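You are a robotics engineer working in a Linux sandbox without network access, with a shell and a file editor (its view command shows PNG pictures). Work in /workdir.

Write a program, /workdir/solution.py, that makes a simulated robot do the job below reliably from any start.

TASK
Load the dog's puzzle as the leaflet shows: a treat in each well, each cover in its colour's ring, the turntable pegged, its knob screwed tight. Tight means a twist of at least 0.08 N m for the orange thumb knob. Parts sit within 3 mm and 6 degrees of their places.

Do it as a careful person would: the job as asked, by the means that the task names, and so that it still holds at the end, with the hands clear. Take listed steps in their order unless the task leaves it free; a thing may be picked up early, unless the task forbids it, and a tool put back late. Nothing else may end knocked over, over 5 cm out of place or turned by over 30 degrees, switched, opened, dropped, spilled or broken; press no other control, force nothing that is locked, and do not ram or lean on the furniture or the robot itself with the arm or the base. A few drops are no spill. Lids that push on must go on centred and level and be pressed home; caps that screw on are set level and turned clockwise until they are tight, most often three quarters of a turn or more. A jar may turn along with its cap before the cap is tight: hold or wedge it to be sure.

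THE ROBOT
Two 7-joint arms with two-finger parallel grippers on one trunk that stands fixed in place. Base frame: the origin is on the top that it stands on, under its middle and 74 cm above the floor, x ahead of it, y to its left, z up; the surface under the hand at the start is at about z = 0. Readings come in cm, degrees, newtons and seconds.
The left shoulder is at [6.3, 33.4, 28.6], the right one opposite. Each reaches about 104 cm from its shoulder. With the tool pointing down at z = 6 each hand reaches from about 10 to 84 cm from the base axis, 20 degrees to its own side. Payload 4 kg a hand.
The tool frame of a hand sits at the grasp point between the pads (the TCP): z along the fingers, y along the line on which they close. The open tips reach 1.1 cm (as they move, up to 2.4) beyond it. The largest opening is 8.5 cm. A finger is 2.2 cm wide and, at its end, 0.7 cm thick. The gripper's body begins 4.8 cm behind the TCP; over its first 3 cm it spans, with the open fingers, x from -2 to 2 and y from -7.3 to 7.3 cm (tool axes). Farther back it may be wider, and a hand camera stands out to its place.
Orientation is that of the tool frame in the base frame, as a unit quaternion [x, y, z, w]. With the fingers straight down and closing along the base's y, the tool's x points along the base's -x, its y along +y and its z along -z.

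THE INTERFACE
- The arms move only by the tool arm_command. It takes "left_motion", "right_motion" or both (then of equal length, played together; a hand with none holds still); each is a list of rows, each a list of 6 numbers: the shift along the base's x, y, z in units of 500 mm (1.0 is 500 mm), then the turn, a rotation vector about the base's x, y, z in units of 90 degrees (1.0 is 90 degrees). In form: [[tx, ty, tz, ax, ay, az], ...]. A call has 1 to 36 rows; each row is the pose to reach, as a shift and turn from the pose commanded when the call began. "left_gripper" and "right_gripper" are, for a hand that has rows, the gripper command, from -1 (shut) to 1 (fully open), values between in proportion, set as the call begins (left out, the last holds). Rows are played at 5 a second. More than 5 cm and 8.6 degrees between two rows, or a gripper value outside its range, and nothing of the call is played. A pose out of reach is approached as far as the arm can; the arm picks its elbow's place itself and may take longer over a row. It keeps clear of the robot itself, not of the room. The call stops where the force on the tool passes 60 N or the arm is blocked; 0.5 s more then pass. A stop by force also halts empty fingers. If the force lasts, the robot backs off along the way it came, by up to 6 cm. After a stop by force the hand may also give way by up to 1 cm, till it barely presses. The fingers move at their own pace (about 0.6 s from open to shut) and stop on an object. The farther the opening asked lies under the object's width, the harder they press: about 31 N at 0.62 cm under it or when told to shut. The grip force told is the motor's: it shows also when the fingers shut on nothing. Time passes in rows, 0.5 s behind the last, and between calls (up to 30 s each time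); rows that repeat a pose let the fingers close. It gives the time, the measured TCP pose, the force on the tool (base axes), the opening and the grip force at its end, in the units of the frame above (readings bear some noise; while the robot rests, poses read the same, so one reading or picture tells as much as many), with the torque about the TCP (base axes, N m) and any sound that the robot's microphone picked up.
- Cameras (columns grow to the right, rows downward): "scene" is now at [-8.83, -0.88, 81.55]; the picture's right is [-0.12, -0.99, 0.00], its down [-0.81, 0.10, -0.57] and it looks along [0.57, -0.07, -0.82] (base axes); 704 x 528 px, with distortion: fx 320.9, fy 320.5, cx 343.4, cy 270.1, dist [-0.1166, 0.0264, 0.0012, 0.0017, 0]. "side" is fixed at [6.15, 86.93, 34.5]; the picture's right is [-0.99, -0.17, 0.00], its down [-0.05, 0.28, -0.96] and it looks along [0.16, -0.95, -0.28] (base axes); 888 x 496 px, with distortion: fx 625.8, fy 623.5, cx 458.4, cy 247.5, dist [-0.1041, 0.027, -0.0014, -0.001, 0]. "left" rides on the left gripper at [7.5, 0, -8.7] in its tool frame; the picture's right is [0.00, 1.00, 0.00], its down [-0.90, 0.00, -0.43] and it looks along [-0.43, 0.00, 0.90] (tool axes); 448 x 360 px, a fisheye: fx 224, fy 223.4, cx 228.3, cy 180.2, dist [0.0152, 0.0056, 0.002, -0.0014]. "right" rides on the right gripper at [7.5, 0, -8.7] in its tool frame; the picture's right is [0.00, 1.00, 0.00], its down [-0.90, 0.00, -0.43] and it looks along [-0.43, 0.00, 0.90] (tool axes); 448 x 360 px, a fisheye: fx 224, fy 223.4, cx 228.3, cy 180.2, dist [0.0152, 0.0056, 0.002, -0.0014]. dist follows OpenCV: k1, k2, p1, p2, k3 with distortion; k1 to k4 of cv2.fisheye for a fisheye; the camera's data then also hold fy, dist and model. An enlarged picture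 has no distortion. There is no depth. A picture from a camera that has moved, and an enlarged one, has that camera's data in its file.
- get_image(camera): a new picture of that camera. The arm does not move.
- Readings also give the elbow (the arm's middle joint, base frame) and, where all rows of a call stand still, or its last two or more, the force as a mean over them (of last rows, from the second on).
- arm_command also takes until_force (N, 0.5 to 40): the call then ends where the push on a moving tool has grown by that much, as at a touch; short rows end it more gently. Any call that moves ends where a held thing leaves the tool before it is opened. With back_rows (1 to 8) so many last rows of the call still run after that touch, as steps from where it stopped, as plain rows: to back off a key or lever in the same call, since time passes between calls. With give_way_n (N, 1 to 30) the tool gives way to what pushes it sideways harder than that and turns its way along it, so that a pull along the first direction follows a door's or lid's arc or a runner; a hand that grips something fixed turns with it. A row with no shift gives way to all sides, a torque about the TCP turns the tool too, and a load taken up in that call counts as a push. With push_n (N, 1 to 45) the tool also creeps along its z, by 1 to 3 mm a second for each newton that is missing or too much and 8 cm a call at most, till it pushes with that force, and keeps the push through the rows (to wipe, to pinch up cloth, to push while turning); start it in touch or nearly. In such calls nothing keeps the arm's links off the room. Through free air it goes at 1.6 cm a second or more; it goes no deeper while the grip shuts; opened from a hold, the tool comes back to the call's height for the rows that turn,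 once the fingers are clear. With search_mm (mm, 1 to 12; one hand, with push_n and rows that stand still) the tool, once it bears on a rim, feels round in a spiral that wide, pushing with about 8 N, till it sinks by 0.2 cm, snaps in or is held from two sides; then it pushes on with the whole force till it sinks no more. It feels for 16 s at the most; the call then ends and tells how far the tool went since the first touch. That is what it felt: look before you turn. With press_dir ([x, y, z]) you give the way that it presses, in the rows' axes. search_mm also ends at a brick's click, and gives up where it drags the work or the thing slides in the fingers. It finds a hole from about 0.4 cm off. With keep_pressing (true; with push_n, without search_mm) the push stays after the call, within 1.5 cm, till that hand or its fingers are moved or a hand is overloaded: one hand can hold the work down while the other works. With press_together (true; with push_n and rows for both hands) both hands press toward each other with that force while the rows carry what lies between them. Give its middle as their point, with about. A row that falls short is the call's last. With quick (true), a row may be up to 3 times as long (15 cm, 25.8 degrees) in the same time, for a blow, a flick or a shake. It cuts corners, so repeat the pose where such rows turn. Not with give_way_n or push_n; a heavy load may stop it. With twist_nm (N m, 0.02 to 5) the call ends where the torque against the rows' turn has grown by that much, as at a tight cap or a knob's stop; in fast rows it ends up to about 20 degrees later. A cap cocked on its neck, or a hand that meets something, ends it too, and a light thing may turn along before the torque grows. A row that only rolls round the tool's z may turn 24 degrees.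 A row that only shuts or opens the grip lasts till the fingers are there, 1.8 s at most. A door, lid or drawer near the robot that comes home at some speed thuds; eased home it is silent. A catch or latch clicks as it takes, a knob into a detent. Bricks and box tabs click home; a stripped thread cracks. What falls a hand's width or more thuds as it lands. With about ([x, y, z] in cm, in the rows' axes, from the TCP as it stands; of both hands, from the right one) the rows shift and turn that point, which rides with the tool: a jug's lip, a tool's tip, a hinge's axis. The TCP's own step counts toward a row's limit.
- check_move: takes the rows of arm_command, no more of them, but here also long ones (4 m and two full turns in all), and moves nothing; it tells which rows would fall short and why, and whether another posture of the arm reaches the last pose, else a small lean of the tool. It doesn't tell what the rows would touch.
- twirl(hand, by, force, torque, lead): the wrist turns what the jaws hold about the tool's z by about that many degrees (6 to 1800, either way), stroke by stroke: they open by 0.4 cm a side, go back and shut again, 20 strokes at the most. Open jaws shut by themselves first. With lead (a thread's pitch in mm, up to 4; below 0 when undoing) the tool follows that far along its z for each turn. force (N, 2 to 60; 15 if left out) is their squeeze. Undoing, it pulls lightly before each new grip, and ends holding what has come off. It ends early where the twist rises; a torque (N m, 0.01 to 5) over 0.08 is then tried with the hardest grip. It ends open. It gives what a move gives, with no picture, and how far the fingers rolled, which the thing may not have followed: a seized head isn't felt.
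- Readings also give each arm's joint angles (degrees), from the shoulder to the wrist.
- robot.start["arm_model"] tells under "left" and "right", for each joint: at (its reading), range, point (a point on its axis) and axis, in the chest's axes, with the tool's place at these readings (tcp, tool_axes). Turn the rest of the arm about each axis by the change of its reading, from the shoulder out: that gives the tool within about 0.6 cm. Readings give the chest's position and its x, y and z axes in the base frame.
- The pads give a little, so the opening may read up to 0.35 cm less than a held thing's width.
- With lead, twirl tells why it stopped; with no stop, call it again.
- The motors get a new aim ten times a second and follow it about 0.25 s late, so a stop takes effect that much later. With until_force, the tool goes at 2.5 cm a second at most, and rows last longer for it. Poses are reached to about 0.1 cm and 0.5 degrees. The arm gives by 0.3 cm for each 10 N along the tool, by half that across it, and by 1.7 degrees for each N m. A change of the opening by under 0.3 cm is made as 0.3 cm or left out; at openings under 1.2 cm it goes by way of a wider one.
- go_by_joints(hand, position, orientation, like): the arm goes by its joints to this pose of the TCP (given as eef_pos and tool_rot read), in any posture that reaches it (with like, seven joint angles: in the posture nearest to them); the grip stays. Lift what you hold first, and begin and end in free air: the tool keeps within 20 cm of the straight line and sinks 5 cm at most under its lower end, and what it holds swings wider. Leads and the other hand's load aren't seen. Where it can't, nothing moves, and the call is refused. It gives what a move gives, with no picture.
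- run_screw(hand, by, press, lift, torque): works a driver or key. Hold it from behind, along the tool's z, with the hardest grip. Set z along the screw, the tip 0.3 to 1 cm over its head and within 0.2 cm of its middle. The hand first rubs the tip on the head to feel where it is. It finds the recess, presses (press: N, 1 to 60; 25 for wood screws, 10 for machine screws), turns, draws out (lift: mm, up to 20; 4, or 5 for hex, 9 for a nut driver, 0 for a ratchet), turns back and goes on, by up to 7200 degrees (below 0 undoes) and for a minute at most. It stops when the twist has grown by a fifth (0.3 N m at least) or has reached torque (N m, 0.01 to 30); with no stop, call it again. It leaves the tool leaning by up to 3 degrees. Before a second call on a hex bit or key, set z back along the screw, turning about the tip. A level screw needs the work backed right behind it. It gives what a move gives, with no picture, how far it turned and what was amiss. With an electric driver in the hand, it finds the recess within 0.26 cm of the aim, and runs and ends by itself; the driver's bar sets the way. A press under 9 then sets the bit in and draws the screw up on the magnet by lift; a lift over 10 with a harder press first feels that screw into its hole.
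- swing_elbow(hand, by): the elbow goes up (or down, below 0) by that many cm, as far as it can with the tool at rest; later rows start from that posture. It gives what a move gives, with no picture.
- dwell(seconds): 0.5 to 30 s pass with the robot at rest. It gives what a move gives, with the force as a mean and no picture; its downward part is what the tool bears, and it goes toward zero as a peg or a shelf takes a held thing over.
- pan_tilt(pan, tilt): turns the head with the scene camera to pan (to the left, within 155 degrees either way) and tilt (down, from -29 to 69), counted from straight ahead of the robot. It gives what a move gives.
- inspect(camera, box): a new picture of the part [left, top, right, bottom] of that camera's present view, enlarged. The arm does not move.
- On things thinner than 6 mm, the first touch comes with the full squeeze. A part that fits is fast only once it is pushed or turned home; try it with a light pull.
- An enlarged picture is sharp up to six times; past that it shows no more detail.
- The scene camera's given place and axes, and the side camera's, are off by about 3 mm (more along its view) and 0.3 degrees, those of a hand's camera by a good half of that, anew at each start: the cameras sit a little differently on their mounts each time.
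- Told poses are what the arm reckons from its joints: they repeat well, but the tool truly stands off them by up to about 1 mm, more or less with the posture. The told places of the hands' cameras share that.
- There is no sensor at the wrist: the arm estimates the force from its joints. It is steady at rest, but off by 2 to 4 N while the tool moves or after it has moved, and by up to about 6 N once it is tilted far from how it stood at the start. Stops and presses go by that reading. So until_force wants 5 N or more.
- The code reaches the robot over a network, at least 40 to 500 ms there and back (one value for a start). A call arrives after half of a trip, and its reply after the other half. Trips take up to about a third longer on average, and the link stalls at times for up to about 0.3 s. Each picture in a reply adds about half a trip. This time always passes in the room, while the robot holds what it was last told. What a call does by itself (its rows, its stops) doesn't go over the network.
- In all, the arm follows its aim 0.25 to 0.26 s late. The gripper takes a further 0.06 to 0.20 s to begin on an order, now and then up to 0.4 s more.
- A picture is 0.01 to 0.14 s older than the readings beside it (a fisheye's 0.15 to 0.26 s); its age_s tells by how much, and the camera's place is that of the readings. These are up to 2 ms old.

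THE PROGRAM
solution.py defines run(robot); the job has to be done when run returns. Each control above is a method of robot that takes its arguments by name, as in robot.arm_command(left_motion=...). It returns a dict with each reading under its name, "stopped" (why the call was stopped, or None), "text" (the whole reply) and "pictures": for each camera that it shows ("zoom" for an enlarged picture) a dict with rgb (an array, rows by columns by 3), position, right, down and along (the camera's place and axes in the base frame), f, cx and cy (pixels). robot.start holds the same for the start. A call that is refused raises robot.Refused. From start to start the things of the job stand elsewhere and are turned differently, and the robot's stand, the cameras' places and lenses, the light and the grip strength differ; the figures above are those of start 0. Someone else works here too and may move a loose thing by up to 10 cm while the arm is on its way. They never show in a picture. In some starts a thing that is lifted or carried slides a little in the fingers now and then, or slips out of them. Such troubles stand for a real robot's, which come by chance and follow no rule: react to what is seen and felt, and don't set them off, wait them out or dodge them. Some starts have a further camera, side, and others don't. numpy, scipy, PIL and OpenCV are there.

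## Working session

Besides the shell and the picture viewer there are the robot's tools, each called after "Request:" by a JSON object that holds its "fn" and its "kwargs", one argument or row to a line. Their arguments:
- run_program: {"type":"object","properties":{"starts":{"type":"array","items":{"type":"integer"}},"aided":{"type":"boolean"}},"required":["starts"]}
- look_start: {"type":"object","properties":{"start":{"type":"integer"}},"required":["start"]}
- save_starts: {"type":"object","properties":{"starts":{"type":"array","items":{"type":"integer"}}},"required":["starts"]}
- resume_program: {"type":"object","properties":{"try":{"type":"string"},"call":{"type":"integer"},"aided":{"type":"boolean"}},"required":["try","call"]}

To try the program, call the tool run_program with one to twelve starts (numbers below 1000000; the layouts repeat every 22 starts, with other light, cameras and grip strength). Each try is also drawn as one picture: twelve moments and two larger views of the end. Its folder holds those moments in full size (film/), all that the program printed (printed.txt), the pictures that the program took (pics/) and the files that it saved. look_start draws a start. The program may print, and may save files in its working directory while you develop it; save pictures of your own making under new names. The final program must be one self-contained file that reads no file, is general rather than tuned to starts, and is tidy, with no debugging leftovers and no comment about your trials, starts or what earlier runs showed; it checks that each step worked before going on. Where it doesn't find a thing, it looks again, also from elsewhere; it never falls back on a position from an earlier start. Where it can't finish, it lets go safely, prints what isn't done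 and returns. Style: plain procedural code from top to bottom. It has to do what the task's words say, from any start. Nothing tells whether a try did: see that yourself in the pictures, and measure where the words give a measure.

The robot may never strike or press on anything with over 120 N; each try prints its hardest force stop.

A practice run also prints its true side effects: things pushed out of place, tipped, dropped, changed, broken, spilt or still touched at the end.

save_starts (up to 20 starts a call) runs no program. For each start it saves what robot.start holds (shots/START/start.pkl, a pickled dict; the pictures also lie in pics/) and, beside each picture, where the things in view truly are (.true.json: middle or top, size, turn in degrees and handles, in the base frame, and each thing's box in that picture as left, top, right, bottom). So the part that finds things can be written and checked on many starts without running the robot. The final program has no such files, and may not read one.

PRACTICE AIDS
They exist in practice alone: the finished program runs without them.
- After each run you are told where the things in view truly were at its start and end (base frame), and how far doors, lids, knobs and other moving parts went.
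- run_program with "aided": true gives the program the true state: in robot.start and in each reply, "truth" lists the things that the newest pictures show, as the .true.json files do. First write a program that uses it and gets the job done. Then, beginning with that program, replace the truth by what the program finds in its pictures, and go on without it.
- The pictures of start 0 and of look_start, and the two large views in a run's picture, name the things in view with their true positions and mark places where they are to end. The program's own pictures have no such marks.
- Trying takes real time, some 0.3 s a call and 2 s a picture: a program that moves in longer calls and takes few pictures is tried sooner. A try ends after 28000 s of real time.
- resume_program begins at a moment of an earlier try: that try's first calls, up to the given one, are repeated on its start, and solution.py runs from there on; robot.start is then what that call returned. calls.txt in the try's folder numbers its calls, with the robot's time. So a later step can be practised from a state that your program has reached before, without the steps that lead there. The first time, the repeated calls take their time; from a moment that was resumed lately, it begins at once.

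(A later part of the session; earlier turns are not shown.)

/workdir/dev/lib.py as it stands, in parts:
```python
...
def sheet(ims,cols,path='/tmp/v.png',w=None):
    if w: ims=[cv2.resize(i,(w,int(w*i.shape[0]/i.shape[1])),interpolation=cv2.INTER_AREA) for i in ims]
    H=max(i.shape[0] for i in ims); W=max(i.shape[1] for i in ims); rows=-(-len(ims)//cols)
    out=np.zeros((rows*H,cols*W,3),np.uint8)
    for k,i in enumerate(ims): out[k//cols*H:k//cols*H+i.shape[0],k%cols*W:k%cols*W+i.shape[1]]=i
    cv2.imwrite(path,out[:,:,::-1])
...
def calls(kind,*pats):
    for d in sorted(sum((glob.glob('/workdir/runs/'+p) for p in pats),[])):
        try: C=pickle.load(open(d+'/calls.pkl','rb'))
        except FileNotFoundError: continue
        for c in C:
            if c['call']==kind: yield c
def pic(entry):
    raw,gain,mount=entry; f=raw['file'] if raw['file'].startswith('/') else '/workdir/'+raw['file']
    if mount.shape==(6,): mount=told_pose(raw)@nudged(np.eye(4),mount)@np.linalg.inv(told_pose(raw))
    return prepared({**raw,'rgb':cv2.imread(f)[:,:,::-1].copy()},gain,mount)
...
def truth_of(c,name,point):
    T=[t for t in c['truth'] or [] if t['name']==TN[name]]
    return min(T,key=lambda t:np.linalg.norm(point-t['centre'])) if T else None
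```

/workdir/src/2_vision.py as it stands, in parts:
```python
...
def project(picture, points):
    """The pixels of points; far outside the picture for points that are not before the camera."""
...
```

Request:
{"fn": "run_program", "kwargs": {
  "starts": [0,2,9,11,12,16,17,21],
  "aided": true
}}

```text
start 0: the program ran to its end; ended at 1118 s after 830 calls; force stops 0; side effects: none; picture: runs/014_start0/film.png
truly, at the start (base frame, cm): puzzle board middle [24.3, -12.0, 3.2], turned -101.0 degrees; dog treat middle [33.2, -37.9, 1.3], turned -97.0 degrees; dog treat middle [32.0, -43.0, 1.3], turned -117.0 degrees; dog treat middle [30.3, -47.9, 1.3], turned -85.0 degrees; dog treat middle [27.5, -39.0, 1.3], turned -110.0 degrees; dog treat middle [26.0, -44.2, 1.3], turned -91.0 degrees; red puzzle cover middle [20.8, -57.9, 1.9], turned 139.0 degrees; yellow puzzle cover middle [34.3, 36.6, 1.9], turned 33.0 degrees; green puzzle cover middle [43.9, -24.5, 1.9], turned 145.0 degrees; puzzle turntable middle [19.5, 16.5, 1.0], turned 69.0 degrees; locking peg middle [40.3, 2.2, 2.6], turned -101.0 degrees; orange thumb knob middle [48.7, 8.2, 0.9], turned -161.0 degrees; leaflet middle [62.9, -13.5, 13.3], turned -90.0 degrees; treat tray middle [29.3, -42.3, 0.4], turned -105.0 degrees
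truly, at the end (base frame, cm): puzzle board middle [24.3, -11.9, 3.2], turned -101.0 degrees; dog treat middle [28.9, -8.3, 1.9], turned -101.0 degrees; dog treat middle [18.7, -16.4, 1.9], turned -9.0 degrees; dog treat middle [27.8, -18.2, 1.9], turned -11.0 degrees; dog treat middle [26.6, -0.8, 1.9], turned -100.0 degrees; dog treat middle [22.2, -23.4, 1.9], turned -101.0 degrees; red puzzle cover middle [20.8, -57.9, 1.9], turned 139.0 degrees; yellow puzzle cover middle [37.1, 27.5, 2.9], turned 19.0 degrees; green puzzle cover middle [22.2, -23.5, 4.4], turned 148.0 degrees; puzzle turntable middle [25.6, -5.2, 4.2], turned -101.0 degrees; locking peg middle [21.2, -4.4, 4.1], turned -75.0 degrees; orange thumb knob middle [25.6, -5.3, 6.3], turned -119.0 degrees
Stopped: the yellow cover was not found. Not done: yellow cover, red cover.
sim 1117.7 real 1893 calls 830

start 2: the program ran to its end; ended at 1195 s after 807 calls; force stops 0; side effects: none; picture: runs/014_start2/film.png
truly, at the start (base frame, cm): puzzle board middle [26.5, 14.9, 3.2], turned -93.0 degrees; dog treat middle [25.9, -10.9, 1.3], turned -117.0 degrees; dog treat middle [23.1, -15.3, 1.3], turned -137.0 degrees; dog treat middle [19.8, -19.4, 1.3], turned -105.0 degrees; dog treat middle [20.2, -10.0, 1.3], turned -130.0 degrees; dog treat middle [17.0, -14.4, 1.3], turned -111.0 degrees; red puzzle cover middle [34.9, -18.3, 1.9], turned 6.0 degrees; yellow puzzle cover middle [46.0, 10.6, 1.9], turned -169.0 degrees; green puzzle cover middle [48.0, -1.3, 1.9], turned 86.0 degrees; puzzle turntable middle [34.7, 43.5, 1.0], turned -43.0 degrees; locking peg middle [48.8, 45.1, 2.6], turned -122.0 degrees; orange thumb knob middle [48.2, 22.4, 0.9],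 turned -174.0 degrees; leaflet middle [63.2, 17.5, 13.3], turned -86.0 degrees; treat tray middle [20.8, -13.7, 0.4], turned -125.0 degrees; peg stand middle [37.0, 57.5, 1.5], turned -90.0 degrees
truly, at the end (base frame, cm): puzzle board middle [26.5, 14.9, 3.2], turned -93.0 degrees; dog treat middle [21.5, 9.7, 1.9], turned -91.0 degrees; dog treat middle [30.6, 19.2, 1.9], turned 178.0 degrees; dog treat middle [27.1, 26.1, 1.9], turned -93.0 degrees; dog treat middle [30.8, 9.1, 1.9], turned -93.0 degrees; dog treat middle [25.9, 3.1, 1.9], turned -93.0 degrees; red puzzle cover middle [30.8, 9.2, 4.4], turned -138.0 degrees; yellow puzzle cover middle [21.6, 9.7, 4.4], turned -171.0 degrees; green puzzle cover middle [25.9, 3.2, 4.4], turned 102.0 degrees; puzzle turntable middle [26.8, 21.7, 4.2], turned -93.0 degrees; locking peg middle [22.4, 21.9, 4.1], turned -155.0 degrees; orange thumb knob middle [26.8, 21.6, 6.3], turned -55.0 degrees
Done: the puzzle is loaded.
sim 1195.4 real 1954 calls 807

start 9: the program ran to its end; ended at 1474 s after 891 calls; force stops 0; side effects: none; picture: runs/014_start9/film.png
truly, at the start (base frame, cm): puzzle board middle [20.4, -6.0, 3.2], turned -89.0 degrees; dog treat middle [27.7, -31.4, 1.3], turned -111.0 degrees; dog treat middle [25.3, -36.1, 1.3], turned -131.0 degrees; dog treat middle [22.6, -40.5, 1.3], turned -99.0 degrees; dog treat middle [21.9, -31.1, 1.3], turned -124.0 degrees; dog treat middle [19.2, -35.8, 1.3], turned -105.0 degrees; red puzzle cover middle [37.7, -39.9, 1.9], turned -159.0 degrees; yellow puzzle cover middle [41.4, -6.4, 1.9], turned -149.0 degrees; green puzzle cover middle [37.2, -18.9, 1.9], turned -158.0 degrees; puzzle turntable middle [24.9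, 22.6, 1.0], turned 82.0 degrees; locking peg middle [17.8, 40.8, 2.6], turned 61.0 degrees; orange thumb knob middle [36.8, 23.0, 0.9], turned 3.0 degrees; leaflet middle [57.8, -4.8, 13.3], turned -85.0 degrees
truly, at the end (base frame, cm): puzzle board middle [20.5, -6.0, 3.2], turned -89.0 degrees; dog treat middle [20.2, 5.2, 1.9], turned -89.0 degrees; dog treat middle [16.0, -11.6, 1.9], turned -89.0 degrees; dog treat middle [24.2, -1.5, 1.9], turned 1.0 degrees; dog treat middle [20.6, -17.7, 1.9], turned -89.0 degrees; dog treat middle [25.1, -11.4, 1.9], turned 1.0 degrees; red puzzle cover middle [25.2, -11.5, 4.4], turned -134.0 degrees; yellow puzzle cover middle [16.0, -11.5, 4.4], turned -168.0 degrees; green puzzle cover middle [20.7, -17.7, 4.4], turned -163.0 degrees; puzzle turntable middle [20.4, 0.8, 4.2], turned -89.0 degrees; locking peg middle [15.9, 0.8, 4.1], turned 48.0 degrees; orange thumb knob middle [20.3, 0.8, 6.3], turned 102.0 degrees
Done: the puzzle is loaded.
sim 1473.6 real 2190 calls 891

start 11: the program ran to its end; ended at 1159 s after 790 calls; force stops 0; side effects: none; picture: runs/014_start11/film.png
truly, at the start (base frame, cm): puzzle board middle [32.9, 10.5, 3.2], turned 173.0 degrees; dog treat middle [29.6, -5.4, 1.3], turned -76.0 degrees; dog treat middle [30.3, -10.6, 1.3], turned -96.0 degrees; dog treat middle [30.6, -15.8, 1.3], turned -64.0 degrees; dog treat middle [24.7, -8.4, 1.3], turned -89.0 degrees; dog treat middle [25.1, -13.8, 1.3], turned -70.0 degrees; red puzzle cover middle [49.3, -13.9, 1.9], turned -99.0 degrees; yellow puzzle cover middle [20.4, 26.9, 1.9], turned 27.0 degrees; green puzzle cover middle [46.3, -24.8, 1.9], turned -152.0 degrees; puzzle turntable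 middle [21.5, 51.1, 1.0], turned 134.0 degrees; locking peg middle [38.9, 45.9, 2.6], turned 81.0 degrees; orange thumb knob middle [56.1, 48.5, 0.9], turned -115.0 degrees; leaflet middle [61.1, 19.3, 13.3], turned -90.0 degrees; treat tray middle [27.6, -10.9, 0.4], turned -84.0 degrees; peg stand middle [37.0, 57.5, 1.5], turned -90.0 degrees
truly, at the end (base frame, cm): puzzle board middle [32.9, 10.6, 3.2], turned 173.0 degrees; dog treat middle [21.4, 11.9, 1.9], turned -95.0 degrees; dog treat middle [44.0, 9.2, 1.9], turned -97.0 degrees; dog treat middle [26.8, 6.6, 1.9], turned -97.0 degrees; dog treat middle [28.1, 15.9, 1.9], turned -97.0 degrees; dog treat middle [36.9, 6.2, 1.9], turned -9.0 degrees; red puzzle cover middle [49.3, -13.9, 1.9], turned -99.0 degrees; yellow puzzle cover middle [20.4, 26.9, 1.9], turned 27.0 degrees; green puzzle cover middle [12.1, -12.1, 2.3], turned 72.0 degrees; puzzle turntable middle [39.7, 9.8, 4.2], turned 174.0 degrees; locking peg middle [40.2, 14.2, 4.1], turned 5.0 degrees; orange thumb knob middle [39.7, 9.8, 6.3], turned 4.0 degrees
Stopped: the green cover was not found. Not done: green cover, yellow cover, red cover.
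sim 1158.5 real 1842 calls 787

start 12: the program ran to its end; ended at 1185 s after 900 calls; force stops 0; side effects: none; picture: runs/014_start12/film.png
truly, at the start (base frame, cm): puzzle board middle [30.4, -2.4, 3.2], turned 167.0 degrees; dog treat middle [28.8, -29.7, 1.3], turned -95.0 degrees; dog treat middle [27.8, -34.8, 1.3], turned -115.0 degrees; dog treat middle [26.4, -39.8, 1.3], turned -83.0 degrees; dog treat middle [23.2, -31.0, 1.3], turned -108.0 degrees; dog treat middle [21.9, -36.2, 1.3], turned -89.0 degrees; red puzzle cover middle [38.1, -32.2, 1.9], turned 68.0 degrees; yellow puzzle cover middle [52.9, 29.9, 1.9], turned 113.0 degrees; green puzzle cover middle [40.0, -19.4, 1.9], turned 16.0 degrees; puzzle turntable middle [20.7, 20.0, 1.0], turned 85.0 degrees; locking peg middle [54.6, 42.1, 2.6], turned -98.0 degrees; orange thumb knob middle [39.6, 30.3, 0.9], turned 90.0 degrees; leaflet middle [63.8, -2.3, 13.3], turned -88.0 degrees; treat tray middle [25.1, -34.2, 0.4], turned -103.0 degrees
truly, at the end (base frame, cm): puzzle board middle [30.4, -2.3, 3.2], turned 167.0 degrees; dog treat middle [41.4, -4.9, 1.9], turned -103.0 degrees; dog treat middle [26.2, 3.4, 1.9], turned -103.0 degrees; dog treat middle [23.9, -5.6, 1.9], turned -13.0 degrees; dog treat middle [34.1, -7.3, 1.9], turned -103.0 degrees; dog treat middle [19.0, 0.3, 1.9], turned -12.0 degrees; red puzzle cover middle [24.0, -5.7, 4.4], turned 99.0 degrees; yellow puzzle cover middle [26.0, 3.4, 4.4], turned 77.0 degrees; green puzzle cover middle [18.9, 0.2, 4.4], turned 68.0 degrees; puzzle turntable middle [37.1, -3.9, 4.2], turned 167.0 degrees; locking peg middle [38.0, 0.6, 4.1], turned -144.0 degrees; orange thumb knob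 middle [37.0, -3.8, 6.3], turned -171.0 degrees
Done: the puzzle is loaded.
sim 1184.8 real 1897 calls 900

start 16: the program ran to its end; ended at 1420 s after 888 calls; force stops 0; side effects: none; picture: runs/014_start16/film.png
truly, at the start (base frame, cm): puzzle board middle [29.2, 5.4, 3.2], turned -91.0 degrees; dog treat middle [33.4, -20.5, 1.3], turned -112.0 degrees; dog treat middle [31.0, -25.1, 1.3], turned -132.0 degrees; dog treat middle [28.1, -29.5, 1.3], turned -100.0 degrees; dog treat middle [27.6, -20.1, 1.3], turned -125.0 degrees; dog treat middle [24.9, -24.7, 1.3], turned -106.0 degrees; red puzzle cover middle [46.3, 2.9, 1.9], turned 147.0 degrees; yellow puzzle cover middle [41.1, 31.0, 1.9], turned 42.0 degrees; green puzzle cover middle [9.9, 0.8, 1.9], turned -18.0 degrees; puzzle turntable middle [23.4, 33.3, 1.0], turned -172.0 degrees; locking peg middle [19.8, 46.7, 2.6], turned -73.0 degrees; orange thumb knob middle [47.4, 17.6, 0.9], turned 159.0 degrees; leaflet middle [62.5, 8.4, 13.3], turned -88.0 degrees; treat tray middle [28.6, -23.7, 0.4], turned -120.0 degrees; peg stand middle [37.0, 47.5, 1.5], turned -90.0 degrees
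truly, at the end (base frame, cm): puzzle board middle [29.1, 5.4, 3.2], turned -91.0 degrees; dog treat middle [28.9, -6.4, 1.9], turned -91.0 degrees; dog treat middle [33.5, -0.2, 1.9], turned -90.0 degrees; dog treat middle [33.0, 9.9, 1.9], turned -90.0 degrees; dog treat middle [24.4, -0.2, 1.9], turned -90.0 degrees; red puzzle cover middle [33.7, -0.2, 4.4], turned -179.0 degrees; yellow puzzle cover middle [24.5, -0.1, 4.4], turned 37.0 degrees; green puzzle cover middle [29.0, -6.3, 4.4], turned -1.0 degrees; puzzle turntable middle [29.2, 12.1, 4.2], turned -90.0 degrees; locking peg middle [24.6, 12.2, 4.1], turned -21.0 degrees; orange thumb knob middle [29.1, 12.2, 6.3], turned 174.0 degrees
Done: the puzzle is loaded.
sim 1419.8 real 2178 calls 888

start 17: the program ran to its end; ended at 1674 s after 1258 calls; force stops 0; side effects: none; picture: runs/014_start17/film.png
truly, at the start (base frame, cm): puzzle board middle [21.3, 5.2, 3.2], turned 96.0 degrees; dog treat middle [23.8, -18.3, 1.3], turned -89.0 degrees; dog treat middle [23.4, -23.5, 1.3], turned -109.0 degrees; dog treat middle [22.4, -28.6, 1.3], turned -77.0 degrees; dog treat middle [18.4, -20.1, 1.3], turned -102.0 degrees; dog treat middle [17.6, -25.5, 1.3], turned -83.0 degrees; red puzzle cover middle [38.6, -21.3, 1.9], turned 154.0 degrees; yellow puzzle cover middle [47.6, 53.4, 1.9], turned 15.0 degrees; green puzzle cover middle [43.4, 5.5, 1.9], turned 161.0 degrees; puzzle turntable middle [21.7, 37.2, 1.0], turned 2.0 degrees; locking peg middle [55.7, 44.2, 2.6], turned 51.0 degrees; orange thumb knob middle [37.7, 35.6, 0.9], turned -144.0 degrees; leaflet middle [63.3, 3.7, 13.3], turned -86.0 degrees; treat tray middle [20.6, -23.1, 0.4], turned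 -97.0 degrees; peg stand middle [37.0, 47.5, 1.5], turned -90.0 degrees
truly, at the end (base frame, cm): puzzle board middle [21.3, 5.2, 3.2], turned 96.0 degrees; dog treat middle [25.4, 11.1, 1.9], turned 7.0 degrees; dog treat middle [20.1, 16.8, 1.9], turned -55.0 degrees; dog treat middle [22.4, -6.0, 1.9], turned -84.0 degrees; dog treat middle [16.2, 10.1, 1.9], turned -174.0 degrees; dog treat middle [18.0, 0.3, 1.9], turned -85.0 degrees; red puzzle cover middle [16.2, 10.2, 4.4], turned 82.0 degrees; yellow puzzle cover middle [25.4, 11.2, 4.4], turned -106.0 degrees; green puzzle cover middle [20.1, 16.8, 4.4], turned -92.0 degrees; puzzle turntable middle [22.0, -1.6, 4.2], turned 96.0 degrees; locking peg middle [26.5, -1.2, 4.1], turned 112.0 degrees; orange thumb knob middle [22.0, -1.6, 6.3], turned -130.0 degrees
Done: the puzzle is loaded.
sim 1673.8 real 2519 calls 1218

start 21: the program ran to its end; ended at 1936 s after 1193 calls; force stops 0; side effects: none; picture: runs/014_start21/film.png
truly, at the start (base frame, cm): puzzle board middle [30.2, -22.3, 3.2], turned -2.0 degrees; dog treat middle [31.2, -39.4, 1.3], turned -72.0 degrees; dog treat middle [32.3, -44.5, 1.3], turned -92.0 degrees; dog treat middle [32.9, -49.7, 1.3], turned -60.0 degrees; dog treat middle [26.5, -42.8, 1.3], turned -85.0 degrees; dog treat middle [27.4, -48.1, 1.3], turned -66.0 degrees; red puzzle cover middle [41.4, -37.5, 1.9], turned -7.0 degrees; yellow puzzle cover middle [11.5, -4.0, 1.9], turned -146.0 degrees; green puzzle cover middle [51.0, -45.0, 1.9], turned 11.0 degrees; puzzle turntable middle [16.9, 17.5, 1.0], turned -89.0 degrees; locking peg middle [52.1, 20.1, 2.6], turned 125.0 degrees; orange thumb knob middle [40.6,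 11.6, 0.9], turned -8.0 degrees; leaflet middle [63.4, -5.9, 13.3], turned -92.0 degrees; treat tray middle [29.6, -45.0, 0.4], turned -80.0 degrees
truly, at the end (base frame, cm): puzzle board middle [29.7, -21.8, 3.2], turned -3.0 degrees; dog treat middle [18.5, -21.2, 1.9], turned -96.0 degrees; dog treat middle [35.5, -17.5, 1.9], turned -4.0 degrees; dog treat middle [41.4, -22.5, 1.9], turned -4.0 degrees; dog treat middle [34.9, -26.7, 1.9], turned -1.0 degrees; dog treat middle [25.5, -17.7, 1.9], turned -6.0 degrees; red puzzle cover middle [35.5, -17.5, 4.4], turned 13.0 degrees; yellow puzzle cover middle [34.9, -26.6, 4.4], turned 152.0 degrees; green puzzle cover middle [41.3, -22.4, 4.4], turned -73.0 degrees; puzzle turntable middle [22.9, -21.4, 4.2], turned -3.0 degrees; locking peg middle [22.6, -25.9, 4.1], turned 110.0 degrees; orange thumb knob middle [22.9, -21.4, 6.3], turned -16.0 degrees
Done: the puzzle is loaded.
sim 1935.7 real 2626 calls 1189
```

```bash
cd /workdir && cp -r src backup/src_014 && python3 dev/harvest.py 'runs/014*' | tail -3; cat dev/story.py; cat dev/lib.py; grep -n "DROP" runs/014_start0/log.txt runs/014_start11/log.txt
```

```text
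sim 1158.5 real 66 calls 787
Done: the puzzle is loaded.
sim 1419.8 real 52 calls 888
import sys,re
d=sys.argv[1]; a=int(sys.argv[2]) if len(sys.argv)>2 else 0; b=int(sys.argv[3]) if len(sys.argv)>3 else 9999; mx=int(sys.argv[4]) if len(sys.argv)>4 else 45
n=0
for l in open('runs/'+d+'/log.txt'):
    try: k=int(l.split()[0])
    except: print(l.rstrip()); continue
    if a<=k<=b and (any(x in l for x in('DROP','plan ','sight ','picked','put [','SEATED','>> search','GO FAIL','set_down','lowered False','REFUSED','tight','sunk','drag_out','slide','ASTRAY')) or 'STOP' in l and 'as much' not in l):
        n+=1
        if n<=mx: print(re.sub(r'\s+',' ',l)[:175])
import glob,pickle,sys,numpy as np,cv2
src=''.join(open(f).read() for f in sorted(glob.glob('/workdir/src/[0-9]_*.py')))
exec(compile(src,'main','exec'))
np.set_printoptions(precision=2,suppress=True,linewidth=200)
def overlay(pic,name,pose,scale=1.0,im=None,col=(255,0,255)):
    if im is None: im=cv2.resize(pic['rgb'],None,fx=scale,fy=scale,interpolation=cv2.INTER_CUBIC).copy()
    pts,_,_=outline_points([(carried(pose,b),s) for b,s in SHAPES[name]],pic['pose'][:3,3])
    for u in project(pic,pts):
        if u[0]>-1000: cv2.circle(im,tuple(int(v) for v in ((u+.5)*scale-.5)*8),8,col,-1,cv2.LINE_AA,3)
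    return im
def sheet(ims,cols,path='/tmp/v.png',w=None):
    if w: ims=[cv2.resize(i,(w,int(w*i.shape[0]/i.shape[1])),interpolation=cv2.INTER_AREA) for i in ims]
    H=max(i.shape[0] for i in ims); W=max(i.shape[1] for i in ims); rows=-(-len(ims)//cols)
    out=np.zeros((rows*H,cols*W,3),np.uint8)
    for k,i in enumerate(ims): out[k//cols*H:k//cols*H+i.shape[0],k%cols*W:k%cols*W+i.shape[1]]=i
    cv2.imwrite(path,out[:,:,::-1])
def board_truth(t):
    a=np.radians(t['yaw']); return pose_at([t['centre'][0]-6.9*np.cos(a),t['centre'][1]-6.9*np.sin(a),3.2],t['yaw'])
TN={'red cover':'red puzzle cover','yellow cover':'yellow puzzle cover','green cover':'green puzzle cover','turntable':'puzzle turntable','peg':'locking peg','knob':'orange thumb knob','treat':'dog treat','board':'puzzle board','stand':'peg stand'}
def calls(kind,*pats):
    for d in sorted(sum((glob.glob('/workdir/runs/'+p) for p in pats),[])):
        try: C=pickle.load(open(d+'/calls.pkl','rb'))
        except FileNotFoundError: continue
        for c in C:
            if c['call']==kind: yield c
def pic(entry):
    raw,gain,mount=entry; f=raw['file'] if raw['file'].startswith('/') else '/workdir/'+raw['file']
    if mount.shape==(6,): mount=told_pose(raw)@nudged(np.eye(4),mount)@np.linalg.inv(told_pose(raw))
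    return prepared({**raw,'rgb':cv2.imread(f)[:,:,::-1].copy()},gain,mount)
def restore(c):
    import copy
    st=copy.deepcopy(c['state'])
    FIXTURES.clear(); FIXTURES.update(st['FIXTURES']); LOOSE.clear(); LOOSE.update(st['LOOSE']); PLACED[:]=st['PLACED']
def truth_of(c,name,point):
    T=[t for t in c['truth'] or [] if t['name']==TN[name]]
    return min(T,key=lambda t:np.linalg.norm(point-t['centre'])) if T else None
runs/014_start0/log.txt:76: 65  104.7 !! DROP treat at <35.82 -20.73 12.95 y46.3 l8.1> f 0.59
runs/014_start0/log.txt:145:113  145.1 !! DROP treat at <29.71 -36.75 12.75 y-11.0 l7.9> f 0.09
runs/014_start0/log.txt:475:367  411.7 !! DROP turntable at <21.84 10.37 13.01 y26.3 l0.1> f 0.60
runs/014_start0/log.txt:573:439  488.1 !! DROP peg at <24.81 -2.18 15.08 y14.8 l0.3> f 0.79
runs/014_start0/log.txt:677:519  565.8 !! DROP knob at <46.83 6.18 12.63 y30.9 l0.1> f 0.10
runs/014_start0/log.txt:791:609  842.2 !! DROP green cover at <34.77 -25.77 13.08 y-79.8 l0.5> f 0.41
runs/014_start0/log.txt:902:682  918.6 !! DROP yellow cover at <38.14 29.86 13.15 y47.0 l0.3> f 0.15
runs/014_start11/log.txt:78: 65  104.7 !! DROP treat at <31.56 -14.63 12.76 y-61.6 l0.3> f 0.05
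runs/014_start11/log.txt:146:112  150.8 !! DROP treat at <32.93 -12.04 12.74 y-59.7 l0.1> f 0.04
runs/014_start11/log.txt:513:386  438.0 !! DROP turntable at <40.66 30.55 12.65 y50.1 l4.0> f 0.55
runs/014_start11/log.txt:622:471  535.9 !! DROP peg at <43.09 29.76 14.87 y-34.9 l0.2> f 0.52
runs/014_start11/log.txt:715:540  617.1 !! DROP knob at <53.18 27.67 12.68 y55.0 l0.3> f 0.45
runs/014_start11/log.txt:828:629  904.1 !! DROP green cover at <34.50 2.41 12.90 y0.2 l0.5> f 0.67
```

View /workdir/runs/014_start0/film.png

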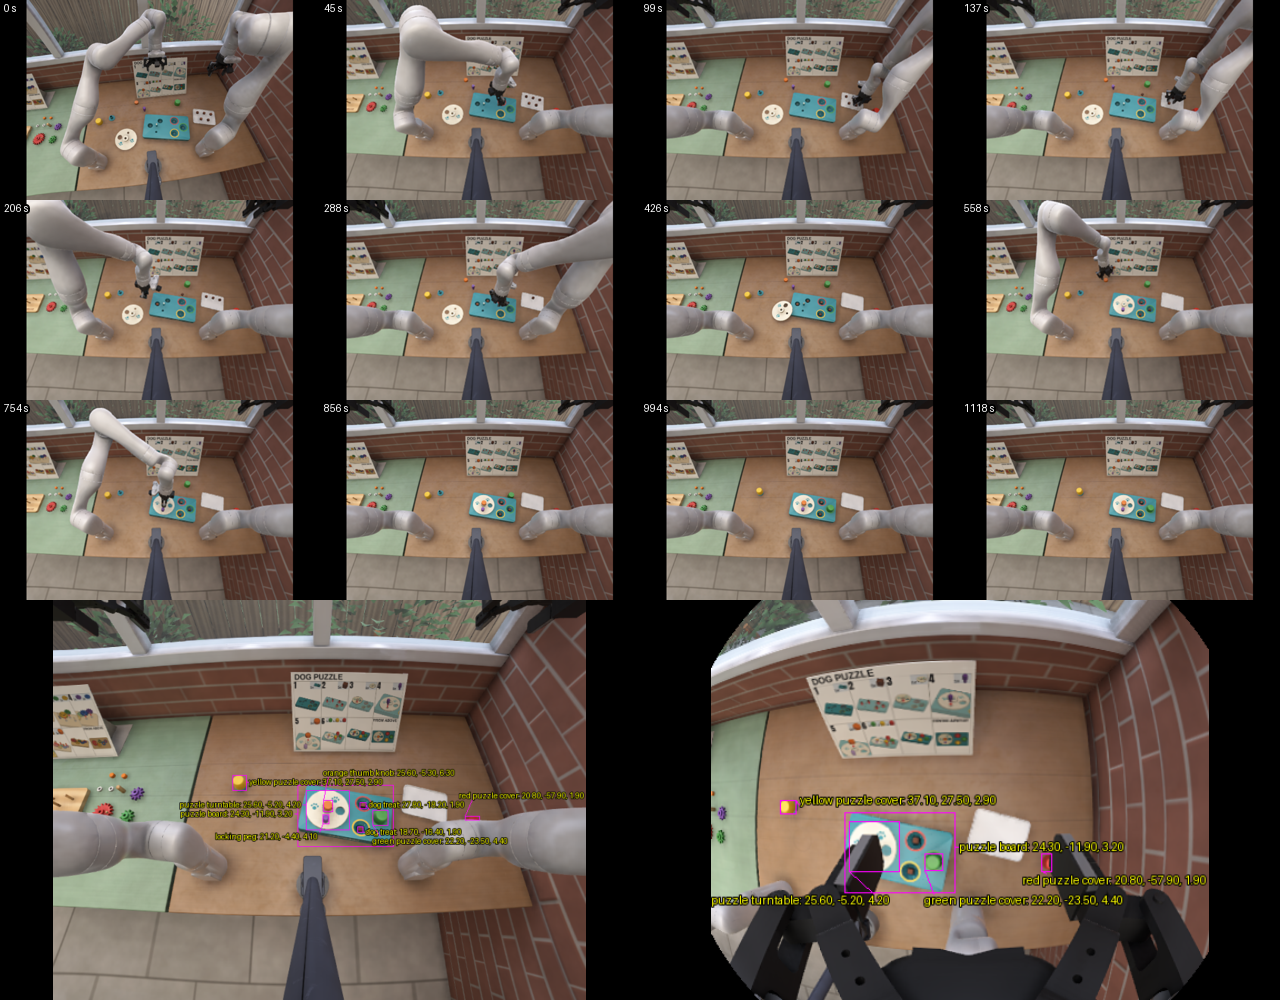

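```bash
cd /workdir && awk 'NR>902' runs/014_start0/log.txt | grep "fit yellow" | head -20 | cut -c1-150; echo; awk 'NR>828' runs/014_start11/log.txt | grep -E "fit green|survey green|sight|plan" | head -50 | cut -c1-150
```

```text
699  934.1    fit yellow cover 1 <38.06 28.16 0.00 y-0.0 l0.0> share 0.99
705  942.2    fit yellow cover 1 <36.86 27.47 0.00 y-0.0 l0.0> share 0.42
706  942.2    fit yellow cover 1 <36.83 27.51 0.00 y-0.0 l0.0> share 0.41
706  942.2    fit yellow cover 1 <35.25 27.27 2.35 y7.5 l90.0> share 0.22
706  942.2    fit yellow cover 1 <35.48 27.02 2.35 y17.6 l90.0> share 0.28
706  942.2    fit yellow cover 1 <36.25 25.96 2.35 y63.2 l90.0> share 0.15
706  942.2    fit yellow cover 1 <36.74 25.83 2.35 y87.6 l90.0> share 0.18
706  942.2    fit yellow cover 1 <37.60 25.71 2.35 y116.6 l90.0> share 0.17
706  942.2    fit yellow cover 1 <38.49 26.45 2.35 y153.5 l90.0> share 0.21
706  942.2    fit yellow cover 1 <38.62 27.53 2.35 y-179.3 l90.0> share 0.28
706  942.2    fit yellow cover 1 <38.56 28.19 2.35 y-159.2 l90.0> share 0.26
706  942.2    fit yellow cover 1 <37.77 29.19 2.35 y-122.4 l90.0> share 0.24
706  942.2    fit yellow cover 1 <36.75 29.11 2.35 y-85.5 l90.0> share 0.25
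706  942.2    fit yellow cover 1 <36.25 28.86 2.35 y-64.1 l90.0> share 0.17
706  942.2    fit yellow cover 1 <35.54 27.96 2.35 y-22.9 l90.0> share 0.20
706  942.2    fit yellow cover 1 <37.14 27.47 3.70 y-0.0 l180.0> share 0.56
706  942.2    fit yellow cover 1 <37.10 27.64 4.12 y-0.2 l173.4> share 0.63
706  942.2    fit yellow cover 1 <37.11 27.65 4.14 y-0.2 l173.3> share 0.63
712  952.5    fit yellow cover 1 <36.68 28.25 3.70 y-0.0 l180.0> share 0.21
713  952.5    fit yellow cover 1 <35.84 30.21 0.00 y-0.0 l0.0> share 0.19

647  921.8    fit green cover 1 <38.91 -5.32 0.00 y-0.0 l0.0> share 0.56
647  921.8    fit green cover 1 <36.78 -5.67 2.35 y8.0 l90.0> share 0.46
647  921.8    fit green cover 1 <36.80 -5.80 2.35 y12.6 l90.0> share 0.38
647  921.8    fit green cover 1 <37.81 -6.84 2.35 y62.6 l90.0> share 0.27
647  921.8    fit green cover 1 <38.72 -6.94 2.35 y93.9 l90.0> share 0.38
647  921.8    fit green cover 1 <38.84 -7.04 2.35 y108.6 l90.0> share 0.26
647  921.8    fit green cover 1 <39.96 -5.66 2.35 y162.1 l90.0> share 0.35
647  921.8    fit green cover 1 <40.03 -5.22 2.35 y-176.4 l90.0> share 0.40
647  921.8    fit green cover 1 <39.81 -4.17 2.35 y-146.5 l90.0> share 0.27
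647  921.8    fit green cover 1 <39.10 -3.57 2.35 y-114.2 l90.0> share 0.30
647  921.8    fit green cover 1 <38.50 -3.39 2.35 y-82.2 l90.0> share 0.25
647  921.8    fit green cover 1 <37.74 -3.82 2.35 y-68.2 l90.0> share 0.35
647  921.8    fit green cover 1 <36.94 -4.34 2.35 y-24.5 l90.0> share 0.40
647  921.8    fit green cover 1 <38.52 -5.28 3.70 y-0.0 l180.0> share 0.64
647  921.8    fit green cover 1 <38.87 -5.29 2.95 y-0.0 l177.8> share 0.91
647  921.8    fit green cover 1 <39.03 -5.29 2.75 y-0.0 l178.6> share 0.94
649  921.8 survey green cover [<39.03 -5.29 2.75 y-0.0 l178.6>] ERR [0.66, -0.13, -1.0] yaw -122.0 tilt 180
649  921.8 plan green cover <39.03 -5.29 2.75 y-0.0 l178.6> -> [left <39.25 -6.11 2.70 y-75.0 l30.7> <14.35 -12.00 2.35 y180.0 l90.0>]
654  935.3    fit green cover 1 <38.31 -5.19 3.66 y0.0 l179.5> share 0.96
654  935.3 sight green cover <38.31 -5.19 3.66 y0.0 l179.5> ERR [-0.1, 0.01, -0.09] yaw -122.0 tilt 180
658  938.1    fit green cover 1 <38.32 -5.20 3.68 y0.0 l179.8> share 0.89
658  938.1 sight green cover <38.32 -5.20 3.68 y0.0 l179.8> ERR [-0.09, 0.0, -0.07] yaw -122.0 tilt 180
679  978.5    fit green cover 1 <12.50 -12.12 0.00 y-0.0 l0.0> share 0.23
679  978.5    fit green cover 1 <10.76 -12.05 2.35 y0.4 l90.0> share 0.28
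679  978.5    fit green cover 1 <10.81 -12.21 2.35 y5.5 l90.0> share 0.37
679  978.5    fit green cover 1 <11.65 -13.88 2.35 y79.8 l90.0> share 0.22
679  978.5    fit green cover 1 <12.79 -13.71 2.35 y97.1 l90.0> share 0.36
679  978.5    fit green cover 1 <12.80 -13.71 2.35 y97.3 l90.0> share 0.33
679  978.5    fit green cover 1 <14.23 -12.13 2.35 y177.0 l90.0> share 0.43
679  978.5    fit green cover 1 <13.65 -12.07 2.35 y179.7 l90.0> share 0.32
679  978.5    fit green cover 1 <14.25 -12.10 2.35 y177.7 l90.0> share 0.42
679  978.5    fit green cover 1 <12.78 -10.37 2.35 y-101.7 l90.0> share 0.19
679  978.5    fit green cover 1 <11.64 -10.08 2.35 y-83.6 l90.0> share 0.44
679  978.5    fit green cover 1 <11.64 -10.08 2.35 y-83.6 l90.0> share 0.42
679  978.5    fit green cover 1 <10.76 -12.05 2.35 y0.9 l90.0> share 0.30
679  978.5    fit green cover 1 <12.49 -12.06 3.70 y-0.0 l180.0> share 0.25
679  978.5    fit green cover 1 <12.15 -10.19 2.71 y-85.1 l95.6> share 0.36
679  978.5    fit green cover 1 <12.07 -10.17 2.87 y-85.0 l95.5> share 0.36
680  978.5    fit green cover 1 <12.13 -12.48 0.00 y-0.0 l0.0> share 0.21
680  978.5    fit green cover 1 <10.27 -12.21 2.35 y-3.1 l90.0> share 0.30
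680  978.5    fit green cover 1 <10.30 -12.48 2.35 y3.8 l90.0> share 0.26
680  978.5    fit green cover 1 <10.78 -13.70 2.35 y34.3 l90.0> share 0.15
680  978.5    fit green cover 1 <12.76 -13.90 2.35 y107.3 l90.0> share 0.15
680  978.5    fit green cover 1 <13.63 -14.55 2.35 y111.3 l90.0> share 0.09
680  978.5    fit green cover 1 <13.92 -12.62 2.35 y172.0 l90.0> share 0.30
680  978.5    fit green cover 1 <13.91 -12.62 2.35 y172.1 l90.0> share 0.32
680  978.5    fit green cover 1 <13.92 -12.51 2.35 y175.9 l90.0> share 0.26
680  978.5    fit green cover 1 <11.87 -10.48 2.35 y-80.5 l90.0> share 0.14
680  978.5    fit green cover 1 <11.62 -10.60 2.35 y-71.1 l90.0> share 0.20
680  978.5    fit green cover 1 <10.87 -11.37 2.35 y-30.8 l90.0> share 0.21
```

View /workdir/runs/014_start11/film.png

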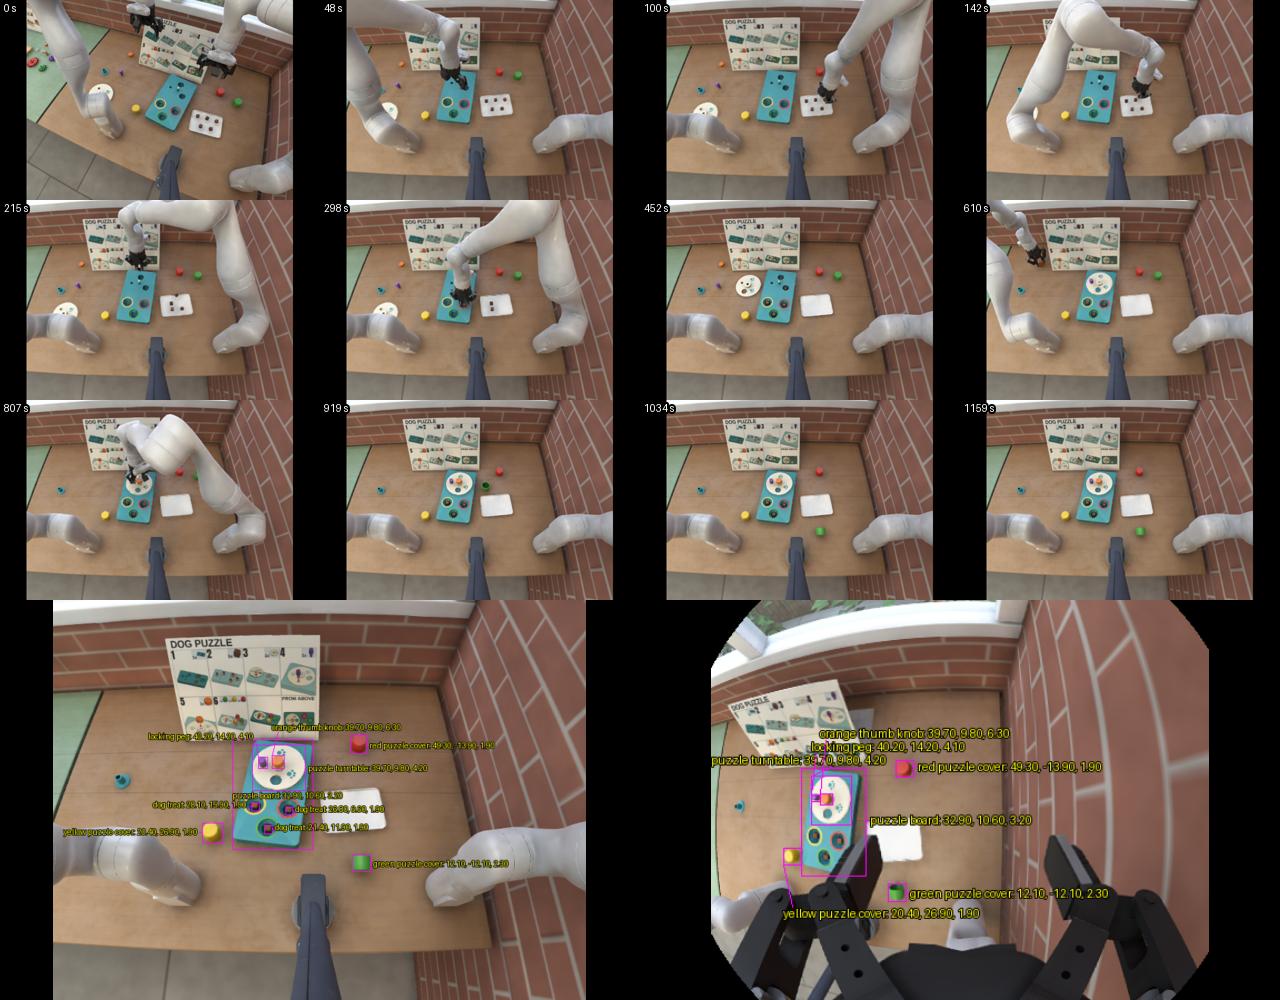

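```bash
cd /workdir && cat dev/harvest.py; cat > /tmp/a.py <<'E'
exec(open('/workdir/dev/lib.py').read())
C=[c for c in calls('resting_pose','014_start11') if c['args'][1]=='green cover']
print(len(C)); print(C[0].keys())
for c in C: print(c['n'] if 'n' in c else '',c['args'][2][:3,3],c['result'][1],truth_of(c,'green cover',c['args'][2][:3,3]))
E
python3 /tmp/a.py
```

```text
# replays runs with their own solution.py and dumps the perception calls
import sys,glob,pickle,io,os,numpy as np,cv2
def harvest(d):
    g={}; src=open(d+'/solution.py').read(); exec(compile(src,'sol','exec'),g)
    class Diverged(BaseException): pass
    class Fake:
        class Refused(Exception): pass
        def __init__(s):
            s.start,s.rec=pickle.load(open(d+'/rec.pkl','rb')); s.i=0
            s.files=[f for f in sorted(glob.glob(d+'/pics/*.png'),key=lambda f:int(os.path.basename(f).split('_')[0])) if not os.path.basename(f).startswith('000_')]; s.k=0
        def __getattr__(s,n):
            def f(**k):
                if s.i>=len(s.rec) or s.rec[s.i][0]!=n: raise Diverged(s.i,n)
                r=s.rec[s.i][2]; s.i+=1
                if isinstance(r,str): raise s.Refused(r)
                r=dict(r); r['pictures']={c:dict(p) for c,p in r['pictures'].items()}
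                for c,p in r['pictures'].items():
                    p['rgb']=cv2.imread(s.files[s.k])[:,:,::-1].copy(); p['file']=s.files[s.k]; s.k+=1
                return r
            return f
    out=[]; pics=[]; import copy
    op=g['prepared']
    def prep(raw,gain=(1.,1.,1.),mount=np.eye(4)):
        if np.any(np.array(gain)!=1): pics.append(({k:v for k,v in raw.items() if k!='rgb'},np.array(gain),np.array(mount)))
        return op(raw,gain,mount)
    g['prepared']=prep
    def wrap(n):
        f=g[n]
        def h(*a):
            k=len(pics); st=copy.deepcopy({x:({k:v for k,v in g[x].items() if k!='bare'} if x=='FIXTURES' else g[x]) for x in('FIXTURES','LOOSE','PLACED','SEATS')})
            r=f(*a); hand=a[1] if len(a)>1 and isinstance(a[1],str) and a[1] in('left','right') else None
            out.append(dict(call=n,run=d,n=g['_N'][0],args=[x for x in a[1:] if not isinstance(x,dict)],result=r,pics=pics[k-(n=='measure_held'):],state=st,after=copy.deepcopy(g['FIXTURES'].get('board')),truth=g['_TRUTH'][0],hand=g['hand_pose'](hand) if hand else None))
            return r
        g[n]=h
    for n in(x for x in('survey','sight','measure_held','seated_pose','sunk_treat') if x in g): wrap(n)
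    try: g['run'](Fake(),io.StringIO())
    except Diverged as e: print('diverged',d,e)
    pickle.dump(out,open(d+'/calls.pkl','wb'))
for d in sum((glob.glob(a) for a in sys.argv[1:]),[]): harvest(d)
0Traceback (most recent call last):
  File "/tmp/a.py", line 3, in <module>
    print(len(C)); print(C[0].keys())
                         ~^^^
IndexError: list index out of range
```

```bash
cd /workdir && cat > /tmp/a.py <<'E'
exec(open('/workdir/dev/lib.py').read())
C=[c for c in calls('survey','014_start11')]
c=C[-1]; print(c['n'],len(c['pics']))
print([t for t in c['truth'] if 'green' in t['name']])
ims=[]
for e in c['pics']:
    p=pic(e); print(e[0]['file'],p['rgb'].shape,p['f'])
    u=project(p,np.array([12.1,-12.1,2.3]))
    if 0<u[0]<p['rgb'].shape[1] and 0<u[1]<p['rgb'].shape[0] and p['f']>700:
        h=int(5*p['f']/np.linalg.norm(p['pose'][:3,3]-(12,-12,2)))
        im=cv2.getRectSubPix(p['rgb'],(2*h,2*h),tuple(u)); ims.append(cv2.resize(im,(400,400),interpolation=cv2.INTER_CUBIC))
sheet(ims,4)
E
python3 /tmp/a.py; ls runs/014_start11/pics | tail -30
```

```text
755 10
[{'name': 'green puzzle cover', 'centre': [12.1, -12.1, 2.3], 'size': [4.7, 4.7, 3.7], 'yaw': 72.0, 'tilt': 103, 'foot_top_z': [-1.3, 5.9]}]
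runs/014_start11/pics/795_scene.png (528, 704, 3) 424.7
runs/014_start11/pics/796_zoom.png (525, 704, 3) 779.5
runs/014_start11/pics/797_zoom.png (525, 704, 3) 784.2
runs/014_start11/pics/799_left.png (360, 448, 3) 224.0
runs/014_start11/pics/801_right.png (360, 448, 3) 224.0
runs/014_start11/pics/802_zoom.png (525, 704, 3) 3033.3
runs/014_start11/pics/803_zoom.png (448, 448, 3) 858.5
runs/014_start11/pics/804_zoom.png (448, 448, 3) 1081.9
runs/014_start11/pics/805_zoom.png (525, 704, 3) 3021.7
runs/014_start11/pics/806_zoom.png (525, 704, 3) 3021.7
804_zoom.json
804_zoom.png
805_zoom.json
805_zoom.png
806_zoom.json
806_zoom.png
809_left.json
809_left.png
810_zoom.json
810_zoom.png
813_left.json
813_left.png
814_zoom.json
814_zoom.png
818_left.json
818_left.png
819_zoom.json
819_zoom.png
824_left.json
824_left.png
825_zoom.json
825_zoom.png
831_right.json
831_right.png
832_zoom.json
832_zoom.png
835_right.json
835_right.png
836_zoom.json
836_zoom.png
```

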